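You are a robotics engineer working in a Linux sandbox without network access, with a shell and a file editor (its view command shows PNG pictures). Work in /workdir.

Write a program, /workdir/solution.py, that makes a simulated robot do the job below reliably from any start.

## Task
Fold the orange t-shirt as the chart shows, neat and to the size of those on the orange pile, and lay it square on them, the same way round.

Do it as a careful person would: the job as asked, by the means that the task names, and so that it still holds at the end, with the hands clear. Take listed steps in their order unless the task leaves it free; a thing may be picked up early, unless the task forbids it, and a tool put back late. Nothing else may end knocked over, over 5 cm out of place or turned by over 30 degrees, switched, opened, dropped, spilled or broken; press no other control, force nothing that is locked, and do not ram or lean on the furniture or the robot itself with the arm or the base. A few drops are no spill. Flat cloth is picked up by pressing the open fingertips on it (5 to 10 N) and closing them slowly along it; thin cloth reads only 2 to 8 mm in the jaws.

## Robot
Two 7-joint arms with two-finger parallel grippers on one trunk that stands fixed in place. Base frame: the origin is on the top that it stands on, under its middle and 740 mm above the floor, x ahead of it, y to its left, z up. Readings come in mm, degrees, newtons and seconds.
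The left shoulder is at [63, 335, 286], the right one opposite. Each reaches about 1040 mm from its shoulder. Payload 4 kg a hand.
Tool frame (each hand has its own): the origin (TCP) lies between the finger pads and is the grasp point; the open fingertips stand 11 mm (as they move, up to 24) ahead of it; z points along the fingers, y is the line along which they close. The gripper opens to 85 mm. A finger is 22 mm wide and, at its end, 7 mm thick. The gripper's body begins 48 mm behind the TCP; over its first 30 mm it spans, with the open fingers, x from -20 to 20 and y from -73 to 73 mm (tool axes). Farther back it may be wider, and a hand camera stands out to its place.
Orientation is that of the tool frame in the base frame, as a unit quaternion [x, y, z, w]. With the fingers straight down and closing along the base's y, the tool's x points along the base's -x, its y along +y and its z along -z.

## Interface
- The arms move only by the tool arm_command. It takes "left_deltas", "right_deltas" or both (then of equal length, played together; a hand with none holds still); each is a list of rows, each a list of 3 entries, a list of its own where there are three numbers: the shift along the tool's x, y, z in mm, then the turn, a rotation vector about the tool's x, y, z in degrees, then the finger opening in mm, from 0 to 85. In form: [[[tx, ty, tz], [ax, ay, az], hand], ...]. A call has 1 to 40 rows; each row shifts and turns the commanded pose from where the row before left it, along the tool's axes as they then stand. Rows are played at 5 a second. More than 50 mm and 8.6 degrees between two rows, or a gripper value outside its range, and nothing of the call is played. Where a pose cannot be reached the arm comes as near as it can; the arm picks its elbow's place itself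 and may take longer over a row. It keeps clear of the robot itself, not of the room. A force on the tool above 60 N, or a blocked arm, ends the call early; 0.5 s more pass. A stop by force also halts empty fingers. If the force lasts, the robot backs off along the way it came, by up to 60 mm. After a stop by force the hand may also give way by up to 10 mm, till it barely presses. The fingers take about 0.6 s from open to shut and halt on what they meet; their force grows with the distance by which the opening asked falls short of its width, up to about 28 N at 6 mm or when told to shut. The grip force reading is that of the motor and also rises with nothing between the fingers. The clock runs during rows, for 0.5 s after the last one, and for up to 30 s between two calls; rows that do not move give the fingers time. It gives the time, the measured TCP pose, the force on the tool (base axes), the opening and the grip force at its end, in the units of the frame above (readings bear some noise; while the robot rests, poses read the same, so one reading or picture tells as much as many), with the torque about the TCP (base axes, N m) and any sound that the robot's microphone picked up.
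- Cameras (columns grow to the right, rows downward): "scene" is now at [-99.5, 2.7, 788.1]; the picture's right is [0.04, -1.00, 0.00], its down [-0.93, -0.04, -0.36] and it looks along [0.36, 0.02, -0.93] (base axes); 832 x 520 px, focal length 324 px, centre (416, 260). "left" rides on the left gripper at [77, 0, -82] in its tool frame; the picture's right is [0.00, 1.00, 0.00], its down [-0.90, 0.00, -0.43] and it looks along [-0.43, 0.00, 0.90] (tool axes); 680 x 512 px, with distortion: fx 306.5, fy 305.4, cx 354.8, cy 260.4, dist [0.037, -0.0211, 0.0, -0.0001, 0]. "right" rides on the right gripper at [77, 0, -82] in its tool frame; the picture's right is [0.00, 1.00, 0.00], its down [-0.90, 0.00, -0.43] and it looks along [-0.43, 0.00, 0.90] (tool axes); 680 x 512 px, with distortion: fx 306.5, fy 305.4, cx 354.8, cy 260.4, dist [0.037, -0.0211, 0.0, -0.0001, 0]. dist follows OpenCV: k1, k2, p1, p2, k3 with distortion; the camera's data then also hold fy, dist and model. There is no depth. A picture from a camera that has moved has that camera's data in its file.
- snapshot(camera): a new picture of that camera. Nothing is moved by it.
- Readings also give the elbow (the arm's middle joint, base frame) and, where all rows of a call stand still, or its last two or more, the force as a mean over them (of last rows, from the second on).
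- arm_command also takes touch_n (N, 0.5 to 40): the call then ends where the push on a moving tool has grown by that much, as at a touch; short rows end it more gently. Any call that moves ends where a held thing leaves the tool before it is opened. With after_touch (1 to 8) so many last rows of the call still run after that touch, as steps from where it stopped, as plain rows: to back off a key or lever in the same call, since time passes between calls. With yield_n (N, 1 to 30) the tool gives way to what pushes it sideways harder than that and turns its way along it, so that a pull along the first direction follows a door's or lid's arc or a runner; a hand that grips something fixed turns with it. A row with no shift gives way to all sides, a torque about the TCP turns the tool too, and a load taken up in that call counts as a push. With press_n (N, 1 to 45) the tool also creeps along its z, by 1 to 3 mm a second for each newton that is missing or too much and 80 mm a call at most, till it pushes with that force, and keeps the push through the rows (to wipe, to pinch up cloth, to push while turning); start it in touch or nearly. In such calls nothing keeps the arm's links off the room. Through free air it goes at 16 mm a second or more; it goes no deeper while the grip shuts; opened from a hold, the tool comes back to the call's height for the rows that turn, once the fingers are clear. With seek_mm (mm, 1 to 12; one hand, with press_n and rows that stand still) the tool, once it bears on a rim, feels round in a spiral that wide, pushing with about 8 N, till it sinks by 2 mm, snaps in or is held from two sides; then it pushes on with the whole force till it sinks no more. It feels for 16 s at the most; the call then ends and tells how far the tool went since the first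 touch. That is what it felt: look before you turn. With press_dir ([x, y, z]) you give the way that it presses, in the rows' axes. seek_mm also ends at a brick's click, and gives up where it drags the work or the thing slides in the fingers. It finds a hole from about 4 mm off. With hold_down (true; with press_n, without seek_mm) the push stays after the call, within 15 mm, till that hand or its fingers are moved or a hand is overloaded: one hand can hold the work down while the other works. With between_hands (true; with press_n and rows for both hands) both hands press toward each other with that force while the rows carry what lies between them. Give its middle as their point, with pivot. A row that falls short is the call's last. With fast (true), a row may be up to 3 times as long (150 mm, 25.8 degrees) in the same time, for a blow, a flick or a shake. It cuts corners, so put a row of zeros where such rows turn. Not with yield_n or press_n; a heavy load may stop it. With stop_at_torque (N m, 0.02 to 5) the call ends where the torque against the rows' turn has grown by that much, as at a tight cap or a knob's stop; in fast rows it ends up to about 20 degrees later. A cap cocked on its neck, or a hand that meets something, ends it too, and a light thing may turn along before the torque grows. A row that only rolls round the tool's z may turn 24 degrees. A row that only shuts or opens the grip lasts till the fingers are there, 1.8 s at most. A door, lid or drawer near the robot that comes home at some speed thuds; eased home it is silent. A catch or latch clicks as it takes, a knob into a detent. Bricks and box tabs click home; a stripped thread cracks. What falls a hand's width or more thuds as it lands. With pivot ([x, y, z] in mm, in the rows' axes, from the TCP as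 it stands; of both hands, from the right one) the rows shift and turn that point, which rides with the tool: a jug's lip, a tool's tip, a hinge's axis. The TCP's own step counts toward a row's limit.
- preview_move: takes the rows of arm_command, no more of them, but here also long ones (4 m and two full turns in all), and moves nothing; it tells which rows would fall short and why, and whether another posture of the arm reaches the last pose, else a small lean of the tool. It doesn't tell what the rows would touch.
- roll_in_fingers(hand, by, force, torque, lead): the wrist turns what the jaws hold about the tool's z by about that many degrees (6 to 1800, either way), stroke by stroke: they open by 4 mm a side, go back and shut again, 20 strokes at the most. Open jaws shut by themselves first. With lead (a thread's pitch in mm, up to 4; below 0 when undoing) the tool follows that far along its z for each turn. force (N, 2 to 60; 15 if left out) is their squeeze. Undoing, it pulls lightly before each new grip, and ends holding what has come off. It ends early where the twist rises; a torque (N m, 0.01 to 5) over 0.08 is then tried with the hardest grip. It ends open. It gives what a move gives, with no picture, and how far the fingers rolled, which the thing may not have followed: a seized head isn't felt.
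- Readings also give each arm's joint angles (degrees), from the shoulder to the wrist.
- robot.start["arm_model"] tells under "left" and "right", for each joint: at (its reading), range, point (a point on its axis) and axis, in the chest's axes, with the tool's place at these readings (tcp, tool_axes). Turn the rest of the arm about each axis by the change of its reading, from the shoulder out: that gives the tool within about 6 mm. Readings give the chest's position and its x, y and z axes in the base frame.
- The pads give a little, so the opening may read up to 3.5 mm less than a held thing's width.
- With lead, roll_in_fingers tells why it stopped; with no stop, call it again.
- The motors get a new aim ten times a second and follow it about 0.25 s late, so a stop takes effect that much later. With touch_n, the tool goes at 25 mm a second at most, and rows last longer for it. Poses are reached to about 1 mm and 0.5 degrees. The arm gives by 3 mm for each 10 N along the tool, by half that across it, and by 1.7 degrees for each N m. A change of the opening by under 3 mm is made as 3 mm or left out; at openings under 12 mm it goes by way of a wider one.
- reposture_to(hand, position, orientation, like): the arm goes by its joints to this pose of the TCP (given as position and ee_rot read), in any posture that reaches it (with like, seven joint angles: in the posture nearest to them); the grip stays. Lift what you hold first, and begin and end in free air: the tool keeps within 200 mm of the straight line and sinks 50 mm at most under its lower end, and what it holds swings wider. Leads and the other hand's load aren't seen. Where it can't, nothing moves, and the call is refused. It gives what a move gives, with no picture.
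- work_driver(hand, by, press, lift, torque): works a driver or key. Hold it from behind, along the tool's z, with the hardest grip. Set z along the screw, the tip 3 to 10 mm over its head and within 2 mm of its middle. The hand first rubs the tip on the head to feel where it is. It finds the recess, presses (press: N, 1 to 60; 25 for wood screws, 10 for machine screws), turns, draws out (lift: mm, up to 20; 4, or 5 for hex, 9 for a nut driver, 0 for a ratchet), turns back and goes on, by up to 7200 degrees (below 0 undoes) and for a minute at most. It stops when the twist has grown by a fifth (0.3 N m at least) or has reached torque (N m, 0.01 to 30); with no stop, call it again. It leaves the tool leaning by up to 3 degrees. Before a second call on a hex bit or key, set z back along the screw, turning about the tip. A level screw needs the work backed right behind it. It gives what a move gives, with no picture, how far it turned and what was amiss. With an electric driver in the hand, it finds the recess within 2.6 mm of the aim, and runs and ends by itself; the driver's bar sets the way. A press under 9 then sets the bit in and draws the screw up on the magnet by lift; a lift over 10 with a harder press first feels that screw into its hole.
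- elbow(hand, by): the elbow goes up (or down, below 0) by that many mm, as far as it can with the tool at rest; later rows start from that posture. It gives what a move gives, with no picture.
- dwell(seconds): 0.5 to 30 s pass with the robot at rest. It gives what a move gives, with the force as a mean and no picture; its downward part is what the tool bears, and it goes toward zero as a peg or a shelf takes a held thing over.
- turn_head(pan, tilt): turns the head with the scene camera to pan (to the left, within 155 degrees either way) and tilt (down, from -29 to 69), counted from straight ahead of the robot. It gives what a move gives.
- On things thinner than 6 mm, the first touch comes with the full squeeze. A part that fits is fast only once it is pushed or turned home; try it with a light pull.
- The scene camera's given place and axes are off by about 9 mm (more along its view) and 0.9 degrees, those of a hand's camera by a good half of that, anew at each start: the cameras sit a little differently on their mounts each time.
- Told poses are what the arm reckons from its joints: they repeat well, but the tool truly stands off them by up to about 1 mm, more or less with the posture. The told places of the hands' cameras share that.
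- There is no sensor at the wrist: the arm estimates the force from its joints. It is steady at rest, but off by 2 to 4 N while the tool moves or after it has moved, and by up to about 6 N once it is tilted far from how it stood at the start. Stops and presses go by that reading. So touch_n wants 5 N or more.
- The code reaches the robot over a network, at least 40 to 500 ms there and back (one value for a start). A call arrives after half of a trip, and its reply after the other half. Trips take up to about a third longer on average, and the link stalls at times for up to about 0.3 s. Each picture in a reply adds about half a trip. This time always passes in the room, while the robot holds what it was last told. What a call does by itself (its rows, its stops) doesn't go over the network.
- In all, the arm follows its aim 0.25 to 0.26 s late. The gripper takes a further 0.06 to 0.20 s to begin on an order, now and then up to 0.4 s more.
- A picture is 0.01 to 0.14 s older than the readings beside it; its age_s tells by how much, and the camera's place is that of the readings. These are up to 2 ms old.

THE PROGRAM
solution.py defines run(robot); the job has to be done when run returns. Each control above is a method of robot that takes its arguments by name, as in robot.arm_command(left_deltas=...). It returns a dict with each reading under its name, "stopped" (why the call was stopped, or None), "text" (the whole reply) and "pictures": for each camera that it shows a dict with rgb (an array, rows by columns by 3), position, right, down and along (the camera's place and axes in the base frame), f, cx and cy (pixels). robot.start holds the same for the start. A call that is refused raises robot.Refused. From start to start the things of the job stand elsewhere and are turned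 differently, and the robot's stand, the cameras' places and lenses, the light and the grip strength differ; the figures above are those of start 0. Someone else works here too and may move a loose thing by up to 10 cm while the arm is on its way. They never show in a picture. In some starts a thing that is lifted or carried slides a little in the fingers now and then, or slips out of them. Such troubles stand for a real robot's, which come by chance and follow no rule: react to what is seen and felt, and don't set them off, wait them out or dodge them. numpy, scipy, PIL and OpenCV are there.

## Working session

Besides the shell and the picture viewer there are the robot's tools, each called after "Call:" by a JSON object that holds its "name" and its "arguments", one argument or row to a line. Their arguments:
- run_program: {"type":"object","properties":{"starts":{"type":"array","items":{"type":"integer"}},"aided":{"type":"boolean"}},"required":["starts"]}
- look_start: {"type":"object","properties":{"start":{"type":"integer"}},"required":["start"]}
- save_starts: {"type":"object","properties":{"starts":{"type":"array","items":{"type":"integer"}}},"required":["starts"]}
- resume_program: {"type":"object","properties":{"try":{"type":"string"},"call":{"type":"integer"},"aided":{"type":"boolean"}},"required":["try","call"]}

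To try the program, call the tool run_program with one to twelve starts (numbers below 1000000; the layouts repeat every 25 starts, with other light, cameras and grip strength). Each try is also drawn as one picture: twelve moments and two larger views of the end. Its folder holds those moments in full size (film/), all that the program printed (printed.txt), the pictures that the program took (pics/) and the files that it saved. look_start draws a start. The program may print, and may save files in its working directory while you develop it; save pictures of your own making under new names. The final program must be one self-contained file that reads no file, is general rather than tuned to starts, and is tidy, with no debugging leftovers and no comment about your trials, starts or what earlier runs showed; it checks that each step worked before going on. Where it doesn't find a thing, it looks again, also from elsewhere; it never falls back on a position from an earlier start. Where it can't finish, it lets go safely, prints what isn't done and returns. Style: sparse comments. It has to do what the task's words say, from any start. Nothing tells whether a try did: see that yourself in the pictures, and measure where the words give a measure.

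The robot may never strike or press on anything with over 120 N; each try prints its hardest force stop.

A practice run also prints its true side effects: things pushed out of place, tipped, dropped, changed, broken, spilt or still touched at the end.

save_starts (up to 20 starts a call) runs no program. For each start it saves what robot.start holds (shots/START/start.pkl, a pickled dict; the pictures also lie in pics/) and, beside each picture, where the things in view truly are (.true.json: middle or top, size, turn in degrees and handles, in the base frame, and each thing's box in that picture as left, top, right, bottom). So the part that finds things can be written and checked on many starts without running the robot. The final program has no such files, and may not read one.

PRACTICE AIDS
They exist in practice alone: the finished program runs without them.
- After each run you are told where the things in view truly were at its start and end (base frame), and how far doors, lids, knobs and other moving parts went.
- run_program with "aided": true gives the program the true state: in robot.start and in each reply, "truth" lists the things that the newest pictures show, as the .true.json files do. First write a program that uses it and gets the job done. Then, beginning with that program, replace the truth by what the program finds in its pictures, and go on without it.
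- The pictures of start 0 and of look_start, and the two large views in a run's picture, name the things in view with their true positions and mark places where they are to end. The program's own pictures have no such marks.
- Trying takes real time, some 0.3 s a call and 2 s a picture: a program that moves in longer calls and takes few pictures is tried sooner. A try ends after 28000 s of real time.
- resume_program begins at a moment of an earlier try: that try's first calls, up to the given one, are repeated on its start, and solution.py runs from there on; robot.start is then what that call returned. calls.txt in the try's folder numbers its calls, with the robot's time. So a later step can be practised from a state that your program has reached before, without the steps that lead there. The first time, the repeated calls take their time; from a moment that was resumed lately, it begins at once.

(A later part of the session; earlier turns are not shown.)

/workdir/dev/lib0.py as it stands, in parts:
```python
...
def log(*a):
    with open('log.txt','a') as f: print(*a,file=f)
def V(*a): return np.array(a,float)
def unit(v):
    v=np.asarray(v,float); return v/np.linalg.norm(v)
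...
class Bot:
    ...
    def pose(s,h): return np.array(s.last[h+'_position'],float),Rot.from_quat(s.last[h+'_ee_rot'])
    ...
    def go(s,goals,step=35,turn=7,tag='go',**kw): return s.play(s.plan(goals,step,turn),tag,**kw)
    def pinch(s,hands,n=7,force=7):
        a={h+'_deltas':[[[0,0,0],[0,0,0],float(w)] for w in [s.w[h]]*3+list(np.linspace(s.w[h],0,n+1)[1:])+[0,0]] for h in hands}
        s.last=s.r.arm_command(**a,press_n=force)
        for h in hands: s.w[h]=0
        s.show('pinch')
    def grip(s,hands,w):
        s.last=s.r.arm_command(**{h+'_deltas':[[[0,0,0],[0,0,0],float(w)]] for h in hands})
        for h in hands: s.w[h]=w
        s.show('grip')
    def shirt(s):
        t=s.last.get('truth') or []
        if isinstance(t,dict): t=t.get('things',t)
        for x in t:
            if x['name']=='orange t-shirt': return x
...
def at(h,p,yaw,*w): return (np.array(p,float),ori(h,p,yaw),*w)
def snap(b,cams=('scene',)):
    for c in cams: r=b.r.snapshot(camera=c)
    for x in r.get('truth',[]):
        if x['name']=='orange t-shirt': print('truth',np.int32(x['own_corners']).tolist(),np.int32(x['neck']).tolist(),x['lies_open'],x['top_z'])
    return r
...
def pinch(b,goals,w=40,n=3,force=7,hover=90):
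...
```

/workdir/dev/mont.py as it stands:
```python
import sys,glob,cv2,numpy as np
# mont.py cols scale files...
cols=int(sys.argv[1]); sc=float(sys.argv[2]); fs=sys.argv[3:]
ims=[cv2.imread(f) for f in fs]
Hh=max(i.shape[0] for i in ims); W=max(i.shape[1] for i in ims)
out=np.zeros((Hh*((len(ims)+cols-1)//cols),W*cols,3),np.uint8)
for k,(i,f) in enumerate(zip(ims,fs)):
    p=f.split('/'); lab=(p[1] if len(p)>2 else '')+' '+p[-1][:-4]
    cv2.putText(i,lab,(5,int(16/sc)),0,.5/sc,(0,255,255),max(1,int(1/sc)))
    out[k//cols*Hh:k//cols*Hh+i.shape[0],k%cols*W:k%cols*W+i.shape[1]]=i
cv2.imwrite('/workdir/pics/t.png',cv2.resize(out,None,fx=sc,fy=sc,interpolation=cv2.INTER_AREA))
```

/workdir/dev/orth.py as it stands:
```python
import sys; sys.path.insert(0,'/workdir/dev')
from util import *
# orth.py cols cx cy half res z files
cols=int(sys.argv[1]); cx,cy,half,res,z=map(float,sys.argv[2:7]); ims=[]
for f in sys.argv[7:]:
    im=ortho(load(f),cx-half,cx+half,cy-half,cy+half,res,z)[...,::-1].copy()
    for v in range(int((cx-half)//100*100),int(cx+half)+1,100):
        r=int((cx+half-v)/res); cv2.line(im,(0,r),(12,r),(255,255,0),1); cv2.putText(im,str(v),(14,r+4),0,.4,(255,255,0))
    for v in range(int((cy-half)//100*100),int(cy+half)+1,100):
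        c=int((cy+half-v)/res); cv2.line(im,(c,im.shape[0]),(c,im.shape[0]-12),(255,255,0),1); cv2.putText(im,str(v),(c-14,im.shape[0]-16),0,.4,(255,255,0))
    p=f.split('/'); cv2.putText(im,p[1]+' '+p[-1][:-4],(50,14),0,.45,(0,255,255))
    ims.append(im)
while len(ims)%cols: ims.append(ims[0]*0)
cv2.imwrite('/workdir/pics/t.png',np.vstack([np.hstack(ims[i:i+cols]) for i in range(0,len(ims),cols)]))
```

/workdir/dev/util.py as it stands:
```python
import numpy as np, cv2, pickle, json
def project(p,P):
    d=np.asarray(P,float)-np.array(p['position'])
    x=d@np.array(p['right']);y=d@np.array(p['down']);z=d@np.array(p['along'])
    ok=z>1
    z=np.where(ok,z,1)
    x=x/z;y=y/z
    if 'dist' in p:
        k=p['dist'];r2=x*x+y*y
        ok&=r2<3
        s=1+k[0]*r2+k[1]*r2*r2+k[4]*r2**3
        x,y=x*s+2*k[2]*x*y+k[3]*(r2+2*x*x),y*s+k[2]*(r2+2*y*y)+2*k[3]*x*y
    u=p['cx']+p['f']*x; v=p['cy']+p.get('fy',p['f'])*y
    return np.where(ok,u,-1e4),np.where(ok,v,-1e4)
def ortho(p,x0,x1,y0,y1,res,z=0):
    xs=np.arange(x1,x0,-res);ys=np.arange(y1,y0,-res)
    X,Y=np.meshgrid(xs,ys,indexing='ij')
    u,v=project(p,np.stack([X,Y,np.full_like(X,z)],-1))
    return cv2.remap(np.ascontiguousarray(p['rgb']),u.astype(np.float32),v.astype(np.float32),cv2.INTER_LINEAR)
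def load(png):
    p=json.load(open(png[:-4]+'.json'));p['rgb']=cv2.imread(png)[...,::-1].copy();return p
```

View /workdir/pics/t.png

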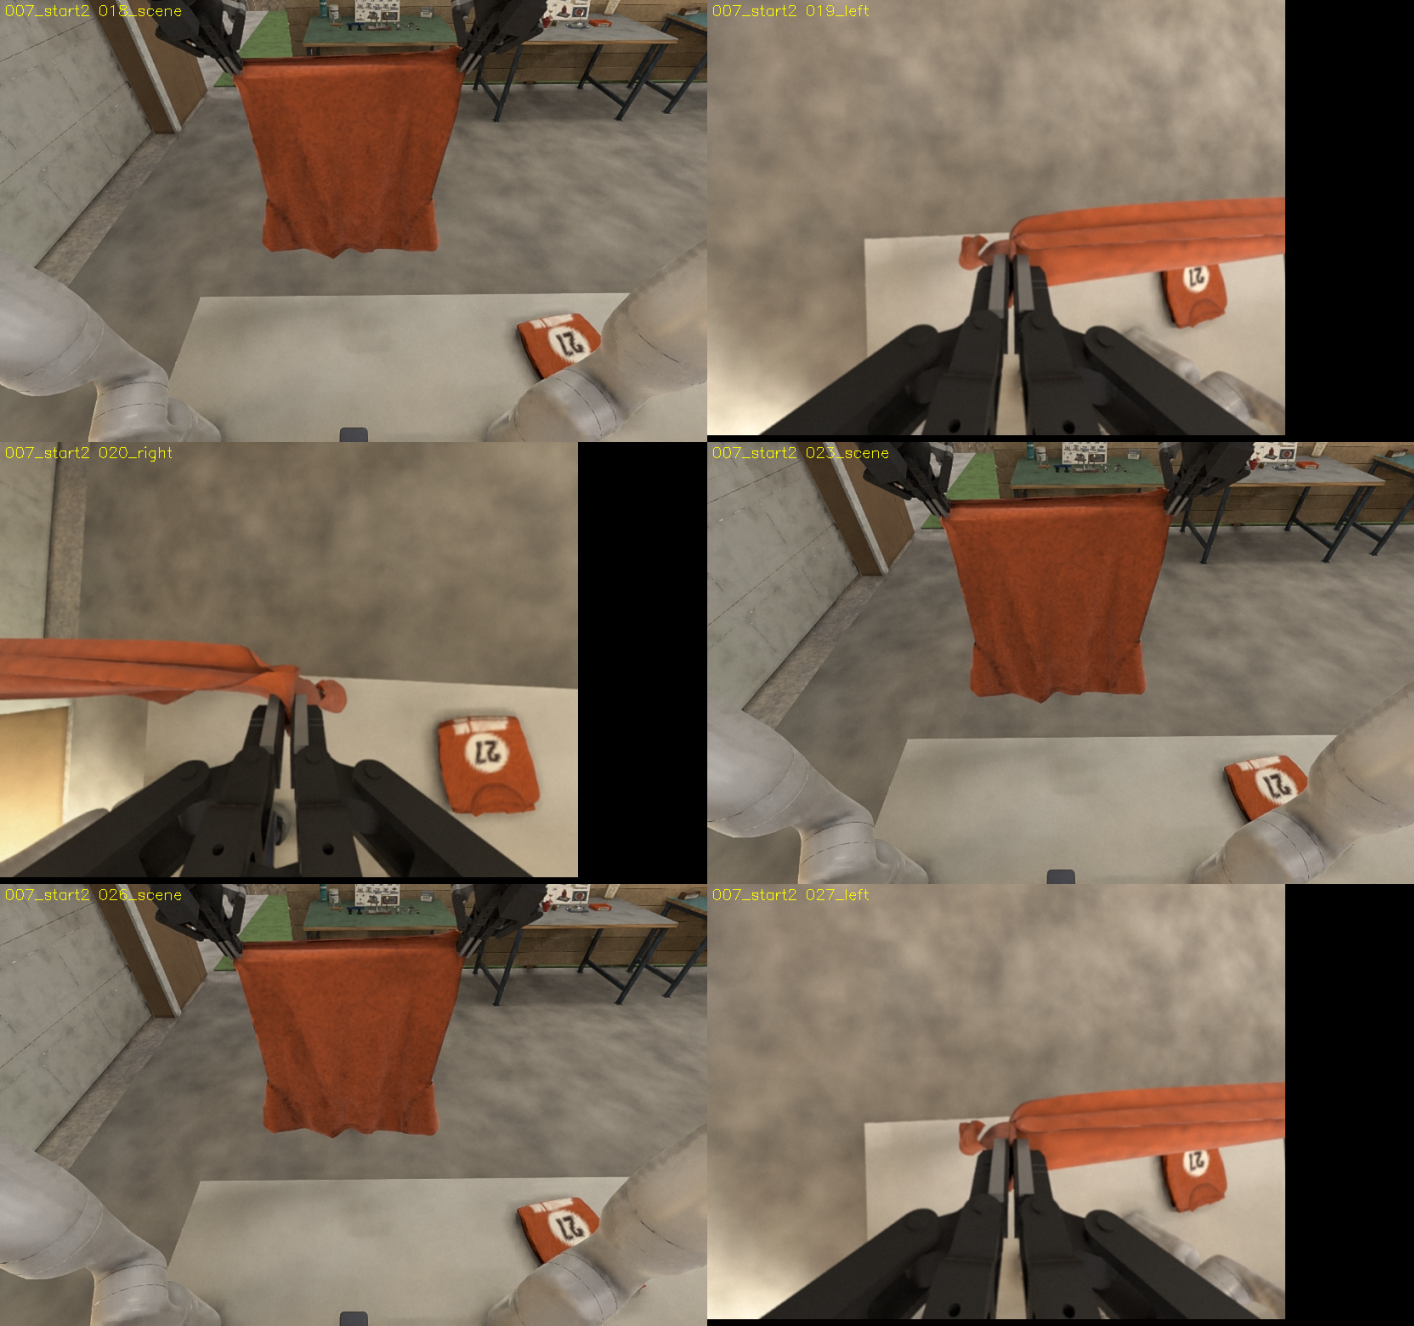

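```bash
cd /workdir; python3 - <<'EOF'
import pickle
for i in (2,27,21,13): print(i,pickle.load(open(f'shots/{i}/start.pkl','rb'))['pictures']['scene']['f'])
EOF
cat > dev/e5.py <<'EOF'
def pair(b,L,yaws,**k):
    # L: (centre, z, width, angle of the left hand's side in degrees)
    G={h:[] for h in H}
    for c,z,w,a in L:
        l=V(np.cos(np.radians(a)),np.sin(np.radians(a)),0)
        for h,s in zip(H,(1,-1)): G[h].append(at(h,V(c[0],c[1],z)+l*s*w/2,yaws[h]+a-90))
    b.go(G,**k)
def run(robot):
    b=Bot(robot)
    f=robot.start['pictures']['scene']['f']
    t=b.shirt()
    c=np.array(t['own_corners']); A,B=c[0],c[1]; mid=np.array(t['centre'])
    var={353:0,345:2,293:3}[int(A[0])]
    if var==0 and abs(f-F2)>.01: var=1
    print('var',var)
    gA=A+unit(mid-A)*28; gB=B+unit(mid-B)*28
    y0=np.degrees(np.arctan2(*(A-B)[[1,0]]))-90
    b.go({'left':[at('left',(*gA[:2],280),y0+90)],'right':[at('right',(*gB[:2],280),y0+90)]},step=48,turn=8.4)
    yw=pinch(b,{'left':(gA,y0+180),'right':(gB,y0+180)},n=2)
    b.go({'left':[at('left',(*gA[:2],250),yw['left'])],'right':[at('right',(*gB[:2],250),yw['right'])]},step=48)
    Y={h:180 for h in H}
    pair(b,[((300,0),540,300,90),((110,0),520,340,90),((160,0),440,340,90),((260,0),340,340,90),((420,0),160,340,90),((560,0),40,340,90)],Y)
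    b.grip(H,50)
    pair(b,[((560,0),200,440,90)],Y,step=48)
    r=snap(b)
    nk=np.array([x for x in r['truth'] if x['name']=='orange t-shirt'][0]['neck'])
    half=(135,100,150,120)[var]; dx=(50,35,55,45)[var]
    P={h:nk+[dx,s*half,0] for h,s in zip(H,(1,-1))}
    yw=pinch(b,{h:(P[h],180) for h in H},n=2)
    b.go({h:[at(h,(*P[h][:2],200),yw[h])] for h in H},step=48)
    w=2*half+25
    pair(b,[((330,0),560,w,90)],Y,step=48)
    b.last=robot.turn_head(pan=0,tilt=55); snap(b)
    s=1 if var in(0,1) else -1
    a=90-90*s
    xc=270
    pair(b,[((330,-100*s),560,w,90-45*s),((xc,-270*s),520,w,a),((xc,-220*s),440,w,a),((xc,-100*s),340,w,a),((xc,60*s),190,w,a),((xc,200*s),30,w,a)],Y)
    b.last=robot.turn_head(pan=0,tilt=69); snap(b)
    b.grip(H,40)
    b.go({h:[(b.pose(h)[0]+[30,0,150],None)] for h in H},step=48)
    pair(b,[((450,0),300,700,90)],Y,step=48)
    snap(b)
EOF
python3 - <<'EOF'
import pickle
f=pickle.load(open('/workdir/shots/2/start.pkl','rb'))['pictures']['scene']['f']
open('/workdir/solution.py','w').write(open('/workdir/dev/lib0.py').read()+f'F2={f}\n'+open('/workdir/dev/e5.py').read())
EOF
```

```text
2 374.5
27 329.5
21 396.7
13 347.0
```

Call:
{"name": "run_program", "arguments": {
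  "starts": [2,27,21,13],
  "aided": true
}}

```text
start 2: the program ran to its end; ended at 65 s after 23 calls; force stops 0; side effects: none; picture: runs/008_start2/film.png
truly, at the start (base frame, mm): orange t-shirt middle [177.0, -177.0, 23.0], its own corners (two of the hem, then the upper outer ends) [[353.0, -46.0, 2.0], [296.0, -369.0, 2.0], [77.0, -212.0, 1.0], [79.0, -128.0, 1.0]], the middle of its top edge [113.0, -197.0, 35.0], 37% lying open; folded orange t-shirt middle [225.0, -543.0, 31.0], turned 103.0 degrees; folded orange t-shirt middle [225.0, -553.0, 10.0], turned 100.0 degrees
truly, at the end (base frame, mm): orange t-shirt middle [278.0, 44.0, 0.0], its own corners (two of the hem, then the upper outer ends) [[442.0, -195.0, -30.0], [126.0, -219.0, 13.0], [84.0, 172.0, 1.0], [436.0, 191.0, -80.0]], the middle of its top edge [264.0, 240.0, 2.0], 85% lying open; folded orange t-shirt middle [225.0, -543.0, 31.0], turned 103.0 degrees; folded orange t-shirt middle [225.0, -553.0, 10.0], turned 100.0 degrees
var 0
truth [[454, 156, -165], [461, -173, -177], [239, -206, 2], [246, 182, 1]] [133, -14, 2] 0.66 28.0
truth [[395, 133, 132], [409, -117, 131], [291, -167, 423], [285, 169, 429]] [313, -3, 532] 0.17 552.0
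truth [[444, -195, -30], [126, -219, 13], [85, 172, 1], [439, 192, -79]] [266, 226, 7] 0.83 21.0
truth [[442, -195, -30], [126, -219, 13], [84, 172, 1], [436, 191, -80]] [264, 240, 2] 0.85 26.0

start 27: the program ran to its end; ended at 64 s after 23 calls; force stops 0; side effects: none; picture: runs/008_start27/film.png
truly, at the start (base frame, mm): orange t-shirt middle [177.0, -177.0, 23.0], its own corners (two of the hem, then the upper outer ends) [[353.0, -46.0, 2.0], [296.0, -369.0, 2.0], [77.0, -212.0, 1.0], [79.0, -128.0, 1.0]], the middle of its top edge [113.0, -197.0, 35.0], 37% lying open; folded orange t-shirt middle [225.0, -543.0, 31.0], turned 103.0 degrees; folded orange t-shirt middle [225.0, -553.0, 10.0], turned 100.0 degrees
truly, at the end (base frame, mm): orange t-shirt middle [287.0, 27.0, 3.0], its own corners (two of the hem, then the upper outer ends) [[445.0, -215.0, -38.0], [131.0, -233.0, 10.0], [152.0, 156.0, 1.0], [377.0, 111.0, 1.0]], the middle of its top edge [272.0, 231.0, 2.0], 82% lying open; folded orange t-shirt middle [225.0, -543.0, 31.0], turned 103.0 degrees; folded orange t-shirt middle [225.0, -553.0, 10.0], turned 100.0 degrees
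var 1
truth [[454, 170, -163], [458, -163, -177], [235, -202, 3], [246, 190, 1]] [133, -15, 2] 0.66 32.0
truth [[403, 124, 124], [370, -89, 106], [268, -101, 388], [324, 95, 392]] [316, -3, 541] 0.14 552.0
truth [[449, -215, -37], [134, -235, 10], [150, 154, 1], [377, 111, 1]] [271, 219, 9] 0.82 24.0
truth [[445, -215, -38], [131, -233, 10], [152, 156, 1], [377, 111, 1]] [272, 231, 2] 0.82 27.0

start 21: the program ran to its end; ended at 60 s after 23 calls; force stops 0; side effects: none; picture: runs/008_start21/film.png
truly, at the start (base frame, mm): orange t-shirt middle [181.0, -169.0, 23.0], its own corners (two of the hem, then the upper outer ends) [[345.0, -24.0, 2.0], [314.0, -351.0, 2.0], [83.0, -212.0, 1.0], [78.0, -128.0, 1.0]], the middle of its top edge [118.0, -194.0, 35.0], 38% lying open; folded orange t-shirt middle [241.0, -556.0, 31.0], turned 100.0 degrees; folded orange t-shirt middle [241.0, -566.0, 10.0], turned 97.0 degrees
truly, at the end (base frame, mm): orange t-shirt middle [268.0, -48.0, 0.0], its own corners (two of the hem, then the upper outer ends) [[85.0, 196.0, 3.0], [412.0, 202.0, 2.0], [439.0, -169.0, -94.0], [88.0, -177.0, 8.0]], the middle of its top edge [284.0, -240.0, 2.0], 85% lying open; folded orange t-shirt middle [241.0, -556.0, 31.0], turned 100.0 degrees; folded orange t-shirt middle [241.0, -566.0, 10.0], turned 97.0 degrees
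var 2
truth [[454, 170, -163], [462, -161, -176], [245, -208, 2], [233, 185, 1]] [133, -15, 2] 0.67 27.0
truth [[404, 143, 150], [403, -107, 144], [298, -145, 437], [295, 175, 439]] [313, -9, 518] 0.18 553.0
truth [[85, 197, 3], [412, 202, 2], [440, -186, -78], [92, -176, 7]] [283, -226, 7] 0.84 23.0
truth [[85, 196, 3], [412, 202, 2], [439, -169, -94], [88, -177, 8]] [284, -240, 2] 0.85 24.0

start 13: the program ran to its end; ended at 67 s after 23 calls; force stops 0; side effects: none; picture: runs/008_start13/film.png
truly, at the start (base frame, mm): orange t-shirt middle [163.0, -154.0, 23.0], its own corners (two of the hem, then the upper outer ends) [[293.0, 21.0, 2.0], [332.0, -305.0, 2.0], [77.0, -217.0, 1.0], [55.0, -136.0, 1.0]], the middle of its top edge [108.0, -192.0, 35.0], 38% lying open; folded orange t-shirt middle [215.0, -557.0, 31.0], turned 109.0 degrees; folded orange t-shirt middle [217.0, -565.0, 10.0], turned 106.0 degrees
truly, at the end (base frame, mm): orange t-shirt middle [278.0, -39.0, 6.0], its own corners (two of the hem, then the upper outer ends) [[148.0, 227.0, 7.0], [421.0, 181.0, 3.0], [433.0, -194.0, -8.0], [67.0, -93.0, 1.0]], the middle of its top edge [271.0, -242.0, 2.0], 77% lying open; folded orange t-shirt middle [215.0, -557.0, 31.0], turned 109.0 degrees; folded orange t-shirt middle [217.0, -565.0, 10.0], turned 106.0 degrees
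var 3
truth [[443, 141, -172], [443, -183, -171], [230, -208, 1], [240, 183, 1]] [132, -13, 2] 0.64 23.0
truth [[403, 154, 146], [376, -99, 128], [269, -121, 413], [326, 157, 416]] [308, 2, 536] 0.15 553.0
truth [[149, 227, 7], [421, 181, 3], [433, -194, -7], [74, -84, 1]] [266, -228, 5] 0.75 33.0
truth [[148, 227, 7], [421, 181, 3], [433, -194, -8], [67, -93, 1]] [271, -242, 2] 0.77 32.0
```

```bash
cd /workdir; python3 dev/mont.py 3 .7 $(for d in $(ls -d runs/* | tail -4); do ls $d/pics/*scene.png | sed -n '2p;3p;5p'; done); tail -qn1 $(ls -d runs/*/log.txt | tail -4)
```

```text
go t=66.7 real=439 None [447.9, 351.2, 301.9] F[0.0, -0.1, -0.9] w40.3 g0.0 | [450.1, -350.7, 299.9] F[0.2, 0.3, 0.6] w40.3 g0.0
go t=64.9 real=430 None [450.6, 350.5, 299.9] F[1.7, -1.7, 1.4] w40.4 g0.0 | [448.4, -350.4, 299.4] F[-0.3, 0.5, -0.6] w40.8 g0.0
go t=59.6 real=412 None [452.3, 348.4, 299.3] F[-0.2, 3.5, -0.3] w40.0 g0.0 | [449.2, -350.4, 299.7] F[-1.0, -1.1, -0.4] w40.5 g0.1
go t=64.0 real=441 None [449.6, 350.1, 299.6] F[0.1, -0.6, -1.9] w40.4 g0.0 | [452.1, -349.3, 297.7] F[1.1, 0.9, -1.3] w40.8 g0.0
```

View /workdir/pics/t.png

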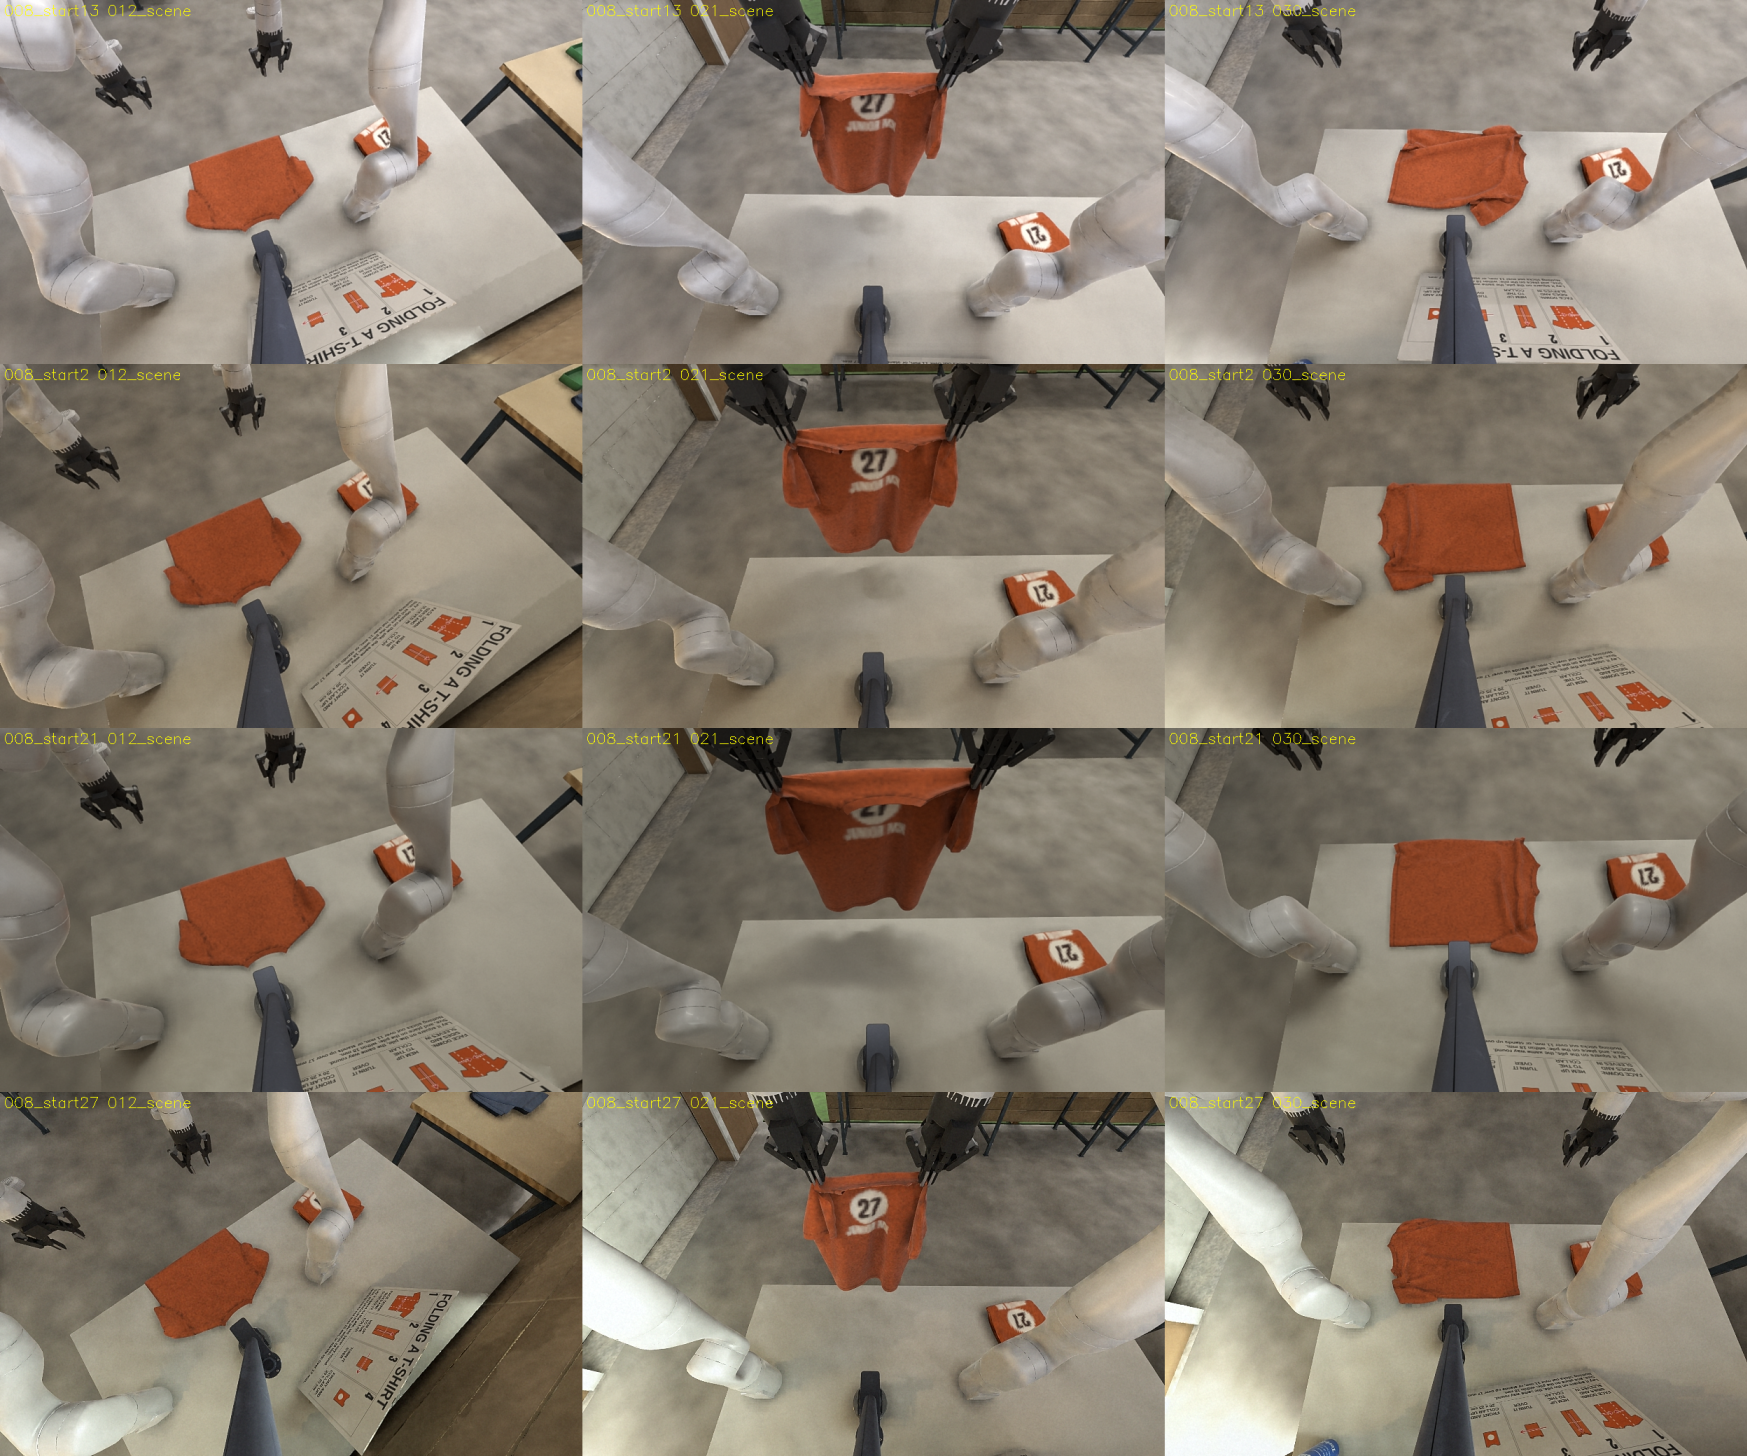

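```bash
cd /workdir; python3 dev/orth.py 2 230 0 300 .85 3 runs/008_start{2,21,13}/pics/030_scene.png runs/008_start27/pics/030_scene.png
```

```text
(no output)
```

View /workdir/pics/t.png

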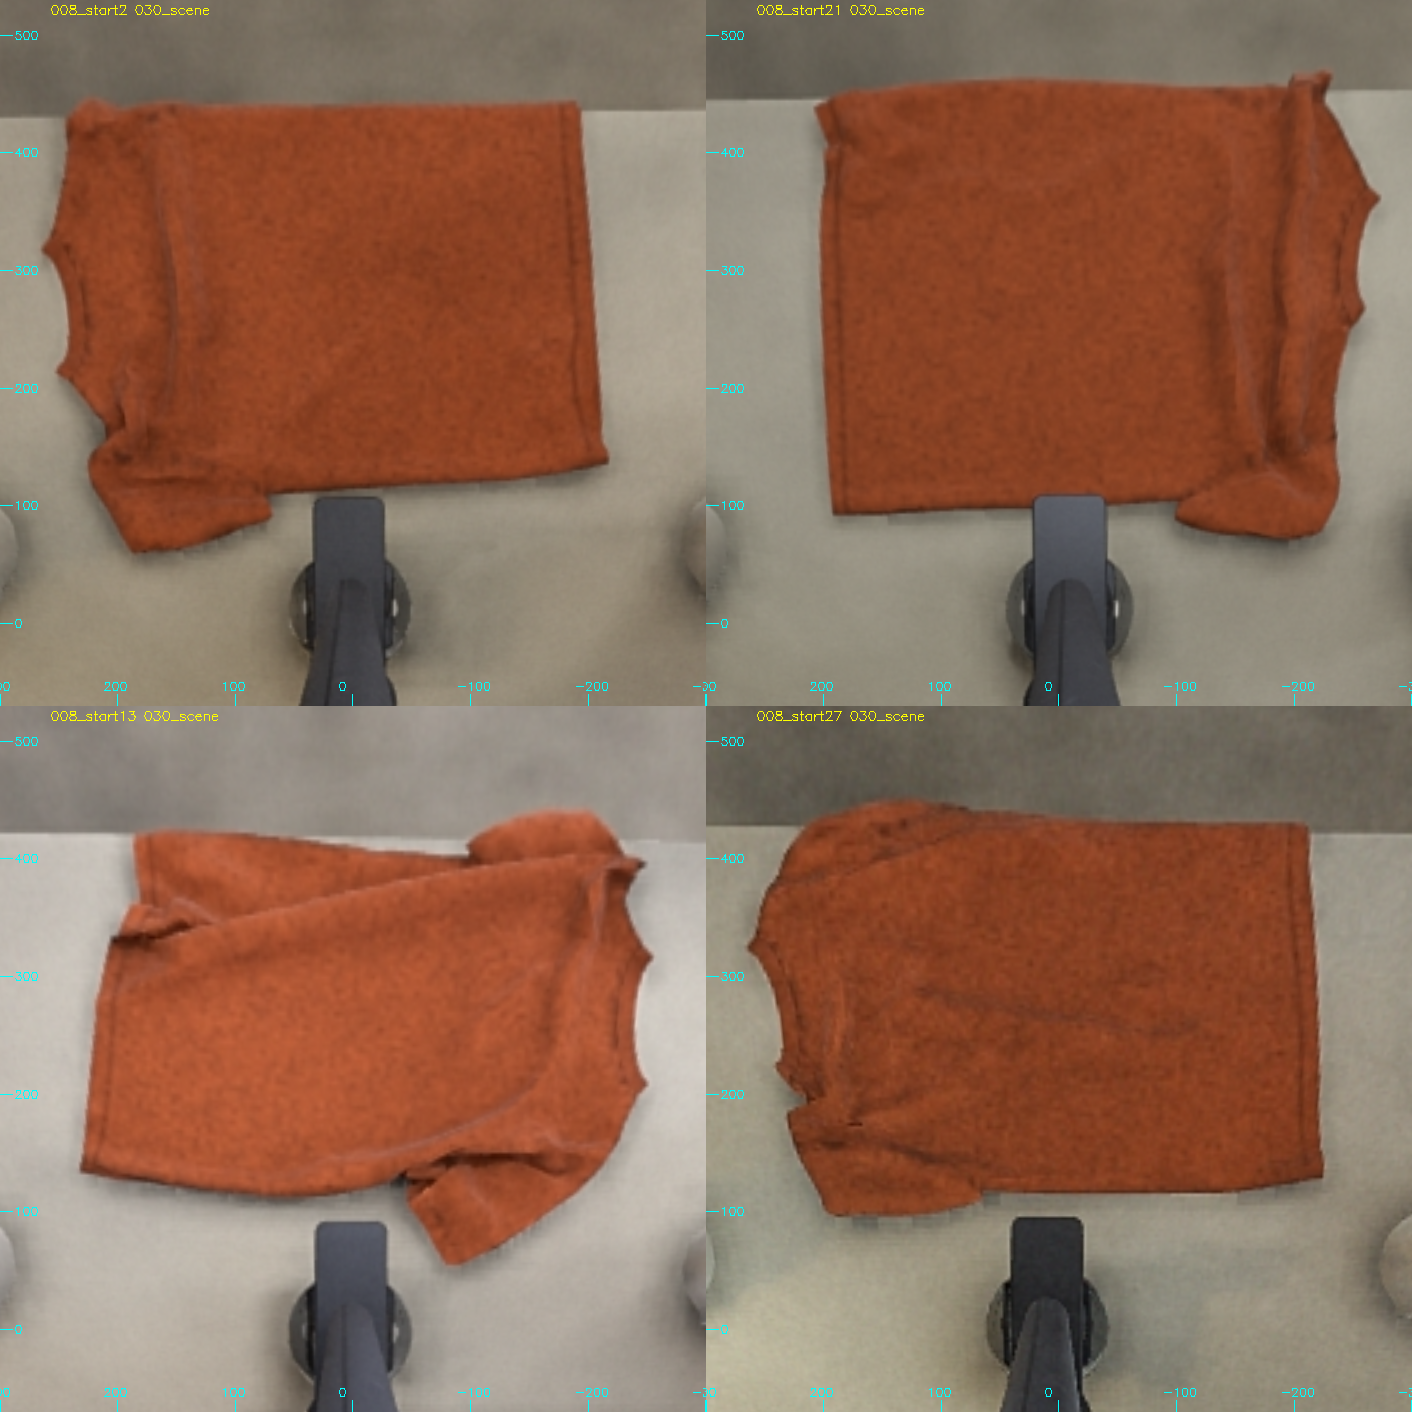

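```bash
cd /workdir/dev; cat > edges.py <<'EOF'
from util import *
out={}
for i in range(25):
    s=pickle.load(open(f'../shots/{i}/start.pkl','rb')); p=s['pictures']['scene']
    T=json.load(open(f'../shots/{i}/pics/000_scene.true.json'))['things']
    sh=[x for x in T if x['name']=='orange t-shirt'][0]; pl=[x for x in T if x['name'].startswith('folded') and x['centre'][2]>20][0]
    c=np.array(sh['own_corners'])[:,:2]; d=(c[0]+c[1])/2-np.array(sh['centre'][:2]); a=np.degrees(np.arctan2(d[1],d[0]))
    a0=180 if i==5 else (45 if a>22 and pl['centre'][0]>400 else 0)
    g=cv2.GaussianBlur(p['rgb'].astype(np.float32).mean(2),(0,0),.7)
    best=(0,)
    for da in np.arange(-3,3.1,.5):
        n=np.array([np.cos(np.radians(a0+da)),np.sin(np.radians(a0+da))]); t=np.array([n[1],-n[0]])
        D=np.arange(40 if i==5 else 250,520,2.); tt=np.array(sh['centre'][:2])@t+np.arange(-300,300,10.)
        P=D[:,None,None]*n+tt[None,:,None]*t
        u,v=project(p,np.concatenate([P,0*P[...,:1]],-1))
        im=cv2.remap(g,u.astype(np.float32),v.astype(np.float32),cv2.INTER_LINEAR)
        e=np.median(im[:-4]-im[4:],1); k=e.argmax()
        if e[k]>best[0]: best=(e[k],a0+da,D[k+2],D[k+2]+(np.array(sh['centre'][:2])@t)*np.radians(da)*-1)
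    n=np.array([np.cos(np.radians(a0)),np.sin(np.radians(a0))]); t=np.array([n[1],-n[0]])
    print(i,a0,np.round(best,1),'pile t,n',np.round([pl['centre'][:2]@t,pl['centre'][:2]@n]),'yaw rel',pl['yaw']-a0,'shirt t,n',np.round([sh['centre'][:2]@t,sh['centre'][:2]@n]),round(a-a0))
    out[i]=dict(a=a0,edge=float(best[2]),pile=pl['centre'][:2],pyaw=pl['yaw'],hem=c[:2].tolist())
json.dump(out,open('layouts.json','w'))
EOF
python3 edges.py
```

```text
0 0 [ 52.4  -0.5 364.  365.3] pile t,n [535. 114.] yaw rel 108.0 shirt t,n [145.  66.] 7
1 45 [ 46.4  45.5 362.  359.1] pile t,n [694. 117.] yaw rel 111.0 shirt t,n [335.  66.] 5
2 0 [ 54.4   0.5 436.  434.4] pile t,n [543. 225.] yaw rel 103.0 shirt t,n [177. 177.] -12
3 45 [ 62.5  44.5 320.  322.1] pile t,n [589.  80.] yaw rel 80.0 shirt t,n [241.  16.] 3
4 0 [ 60.7   0.  434.  434. ] pile t,n [612. 148.] yaw rel 115.0 shirt t,n [183. 153.] -7
5 180 [ 50.3 180.   86.   86. ] pile t,n [ 526. -152.] yaw rel -257.0 shirt t,n [ 168. -245.] -337
6 45 [ 57.7  45.5 336.  334.1] pile t,n [576.  45.] yaw rel 89.0 shirt t,n [214.  41.] -11
7 0 [ 44.4   0.5 426.  424.4] pile t,n [549. 210.] yaw rel 69.0 shirt t,n [187. 116.] 0
8 45 [ 61.7  44.5 324.  327.7] pile t,n [752.  81.] yaw rel 89.0 shirt t,n [429.  42.] 3
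9 0 [ 45.9   1.  374.  371.1] pile t,n [533. 149.] yaw rel 78.0 shirt t,n [166.  82.] 2
10 0 [ 36.2   0.  434.  434. ] pile t,n [574. 165.] yaw rel 67.0 shirt t,n [205. 155.] -16
11 0 [ 40.2  -0.5 384.  385.6] pile t,n [541. 119.] yaw rel 118.0 shirt t,n [185.  96.] 4
12 0 [ 52.2  -0.5 442.  443.4] pile t,n [602. 187.] yaw rel 74.0 shirt t,n [163. 133.] -24
13 0 [ 50.1  -0.5 424.  425.3] pile t,n [557. 215.] yaw rel 109.0 shirt t,n [154. 163.] 5
14 0 [ 34.1  -0.5 386.  387.3] pile t,n [560. 198.] yaw rel 97.0 shirt t,n [146. 120.] -4
15 0 [ 63.3  -0.5 418.  419.4] pile t,n [582. 187.] yaw rel 113.0 shirt t,n [167. 148.] -17
16 0 [  1.    2.5 410.  405.1] pile t,n [345. 498.] yaw rel 137.0 shirt t,n [105. 154.] 20
17 45 [ 57.3  46.5 298.  287.7] pile t,n [816.  65.] yaw rel 96.0 shirt t,n [391.  46.] 13
18 0 [ 32.2   0.  440.  440. ] pile t,n [596. 223.] yaw rel 70.0 shirt t,n [178. 121.] -20
19 0 [ 50.6   0.  398.  398. ] pile t,n [562. 149.] yaw rel 81.0 shirt t,n [161.  70.] -7
20 0 [ 54.1  -0.5 370.  371.4] pile t,n [547. 124.] yaw rel 94.0 shirt t,n [161.  61.] -1
21 0 [ 35.   1. 444. 441.] pile t,n [556. 241.] yaw rel 100.0 shirt t,n [169. 181.] -7
22 0 [ 58.9  -0.5 420.  421.7] pile t,n [612. 212.] yaw rel 108.0 shirt t,n [201. 172.] -15
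23 45 [ 60.2  44.5 348.  349.5] pile t,n [563. 122.] yaw rel 96.0 shirt t,n [175.  32.] -19
24 45 [ 74.5  44.  340.  347.3] pile t,n [795. 139.] yaw rel 76.0 shirt t,n [419.  13.] -12
```

```bash
cd /workdir/dev; cat > foot.py <<'EOF'
import numpy as np, json, cv2
from scipy.ndimage import distance_transform_edt as edt
L=json.load(open('layouts.json')); L['16']['a']=45; L['16']['edge']=325
charts={5:(532,75,-70)}
xs=np.arange(-500,1100,4.); X,Y=np.meshgrid(xs,np.arange(-1100,900,4.),indexing='ij')
def sdf(i):
    l=L[str(i)]; a=np.radians(l['a']); n=np.array([np.cos(a),np.sin(a)]); t=np.array([n[1],-n[0]])
    d=np.minimum(np.hypot(X,Y)-50,np.minimum(np.hypot(X-60,Y-330),np.hypot(X-60,Y+330))-46)
    d=np.minimum(d,np.hypot(X+90,Y)-45)
    def box(c,yaw,h):
        c_,s=np.cos(np.radians(yaw)),np.sin(np.radians(yaw)); u=abs((X-c[0])*c_+(Y-c[1])*s)-h[0]; v=abs(-(X-c[0])*s+(Y-c[1])*c_)-h[1]
        return np.hypot(u.clip(0),v.clip(0))+np.minimum(np.maximum(u,v),0)
    d=np.minimum(d,box(l['pile'],l['pyaw'],(108,122)))
    N=X*n[0]+Y*n[1]; T=X*t[0]+Y*t[1]
    if i==5: d=np.minimum(d,box((532,75),-70,(210,96))); on=np.minimum(l['edge']-N,Y+500)
    else:
        d=np.minimum(d,N-(l['edge']-520)); on=np.minimum(l['edge']-N,T+450)
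    return d,on
def dense(P):
    P=np.array(P,float); return np.vstack([np.linspace(a,b,int(np.linalg.norm(a-b)/25)+2)[:-1] for a,b in zip(P,np.roll(P,-1,0))])
Lsh=dense([(-103,0),(175,0),(175,310),(205,275),(262,345),(170,430),(53,470),(0,452),(-53,470),(-103,455)])
Lsh=np.vstack([Lsh,[(v,u) for v in (-40,30,100) for u in range(50,450,60)]])
pin=np.array([(155,20),(238,342),(-80,20),(-80,440),(80,440)],float)
for i in range(25):
    d,on=sdf(i); res=[]
    cx,cy=np.meshgrid(np.arange(50,560,8.),np.arange(-400,400,8.)); cx=cx.ravel();cy=cy.ravel()
    for m in (1,-1):
        for th in range(0,360,5):
            u=np.array([np.cos(np.radians(th)),np.sin(np.radians(th))]); v=m*np.array([-u[1],u[0]])
            def look(F,P):
                Q=P[:,:1]*v+(P[:,1:]-235)*u
                return F[((cx[:,None]+Q[:,0]+500)/4+.5).astype(int).clip(0,399),((cy[:,None]+Q[:,1]+1100)/4+.5).astype(int).clip(0,499)].min(1)
            sc=np.minimum(look(d,Lsh),look(on,pin)-10); k=sc.argmax()
            res.append((round(sc[k]),m,th,int(cx[k]),int(cy[k]),round(np.degrees(np.arctan2(v[1],v[0]))-L[str(i)]['a']+540)%360-180))
    res.sort(reverse=True)
    f=lambda c:next(r for r in res if c(abs(r[5])))
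    print(i,L[str(i)]['a'],L[str(i)]['edge'],'sleeve out',f(lambda a:a<=40),'in',f(lambda a:a>=140),'side',f(lambda a:40<a<140))
EOF
python3 foot.py
```

```text
0 0 364.0 sleeve out (2, 1, 255, 146, -64, -15) in (22, 1, 90, 250, 24, -180) side (2, 1, 210, 90, -136, -60)
1 45 362.0 sleeve out (37, 1, 315, 226, -232, 0) in (41, 1, 135, 346, -40, -180) side (27, 1, 225, 282, -128, -90)
2 0 436.0 sleeve out (34, 1, 255, 186, -32, -15) in (58, 1, 90, 282, 40, -180) side (10, 1, 180, 194, -176, -90)
3 45 320.0 sleeve out (7, 1, 280, 186, -112, -35) in (7, 1, 135, 322, -8, -180) side (13, -1, 75, 162, -48, -60)
4 0 434.0 sleeve out (32, 1, 255, 186, -40, -15) in (58, 1, 90, 282, 40, -180) side (10, 1, 180, 194, -176, -90)
5 180 86.0 sleeve out (66, 1, 110, 338, -168, 20) in (56, 1, 280, 250, -216, -170) side (59, -1, 315, 314, -184, 45)
6 45 336.0 sleeve out (11, 1, 285, 194, -96, -30) in (12, 1, 135, 322, 8, -180) side (18, -1, 75, 178, -48, -60)
7 0 426.0 sleeve out (28, 1, 255, 178, -40, -15) in (52, 1, 90, 282, 32, -180) side (10, 1, 190, 162, -152, -80)
8 45 324.0 sleeve out (60, -1, 140, 258, -224, 5) in (68, -1, 325, 330, -144, -170) side (28, -1, 225, 410, -312, 90)
9 0 374.0 sleeve out (6, 1, 255, 146, -64, -15) in (27, 1, 90, 250, 32, -180) side (2, 1, 210, 98, -136, -60)
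10 0 434.0 sleeve out (32, 1, 255, 186, -40, -15) in (58, 1, 90, 282, 40, -180) side (10, -1, 180, 194, 176, 90)
11 0 384.0 sleeve out (11, 1, 255, 154, -56, -15) in (34, 1, 90, 258, 32, -180) side (0, 1, 210, 106, -128, -60)
12 0 442.0 sleeve out (34, 1, 255, 186, -32, -15) in (60, 1, 90, 290, 32, -180) side (10, 1, 180, 194, -176, -90)
13 0 424.0 sleeve out (28, 1, 255, 178, -40, -15) in (50, 1, 90, 274, 40, -180) side (10, 1, 190, 162, -152, -80)
14 0 386.0 sleeve out (11, 1, 255, 154, -56, -15) in (35, 1, 90, 258, 32, -180) side (0, 1, 210, 114, -136, -60)
15 0 418.0 sleeve out (24, 1, 255, 178, -48, -15) in (50, 1, 90, 274, 40, -180) side (8, 1, 190, 162, -152, -80)
16 45 325 sleeve out (11, 1, 280, 186, -112, -35) in (12, 1, 135, 322, -8, -180) side (16, -1, 75, 162, -48, -60)
17 45 298.0 sleeve out (72, 1, 300, 282, -272, -15) in (82, -1, 315, 354, -176, -180) side (32, 1, 45, 426, -360, 90)
18 0 440.0 sleeve out (34, 1, 255, 186, -32, -15) in (58, 1, 90, 282, 40, -180) side (10, 1, 180, 194, -176, -90)
19 0 398.0 sleeve out (17, 1, 255, 162, -56, -15) in (40, 1, 90, 266, 32, -180) side (4, 1, 200, 130, -144, -70)
20 0 370.0 sleeve out (6, 1, 255, 146, -64, -15) in (27, 1, 90, 250, 32, -180) side (2, 1, 215, 90, -128, -55)
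21 0 444.0 sleeve out (34, 1, 260, 186, -32, -10) in (62, 1, 90, 290, 40, -180) side (10, 1, 180, 194, -176, -90)
22 0 420.0 sleeve out (26, 1, 255, 178, -40, -15) in (50, 1, 90, 274, 40, -180) side (10, 1, 190, 162, -152, -80)
23 45 348.0 sleeve out (12, 1, 300, 218, -48, -15) in (16, -1, 315, 274, 64, -180) side (21, 1, 45, 290, -136, 90)
24 45 340.0 sleeve out (69, 1, 310, 274, -232, -5) in (78, -1, 325, 346, -152, -170) side (33, 1, 45, 434, -304, 90)
```

```bash
cd /workdir/dev; cat > t.py <<'EOF'
from util import *
ims=[]
for f in ['004_left','005_right','008_right','012_scene']:
    p=load(f'../runs/005_start0/pics/{f}.png')
    im=ortho(p,-100.,420.,-750.,450.,1.5).astype(np.float32)
    g=np.log(im.mean(2)+5)
    hp=cv2.GaussianBlur(g,(0,0),1.5)-cv2.GaussianBlur(g,(0,0),10)
    ims.append(np.clip(128+hp*4000,0,255).astype(np.uint8))
cv2.imwrite('../pics/t.png',np.vstack([np.hstack(ims[:2]),np.hstack(ims[2:])]))
EOF
python3 t.py
```

```text
(no output)
```

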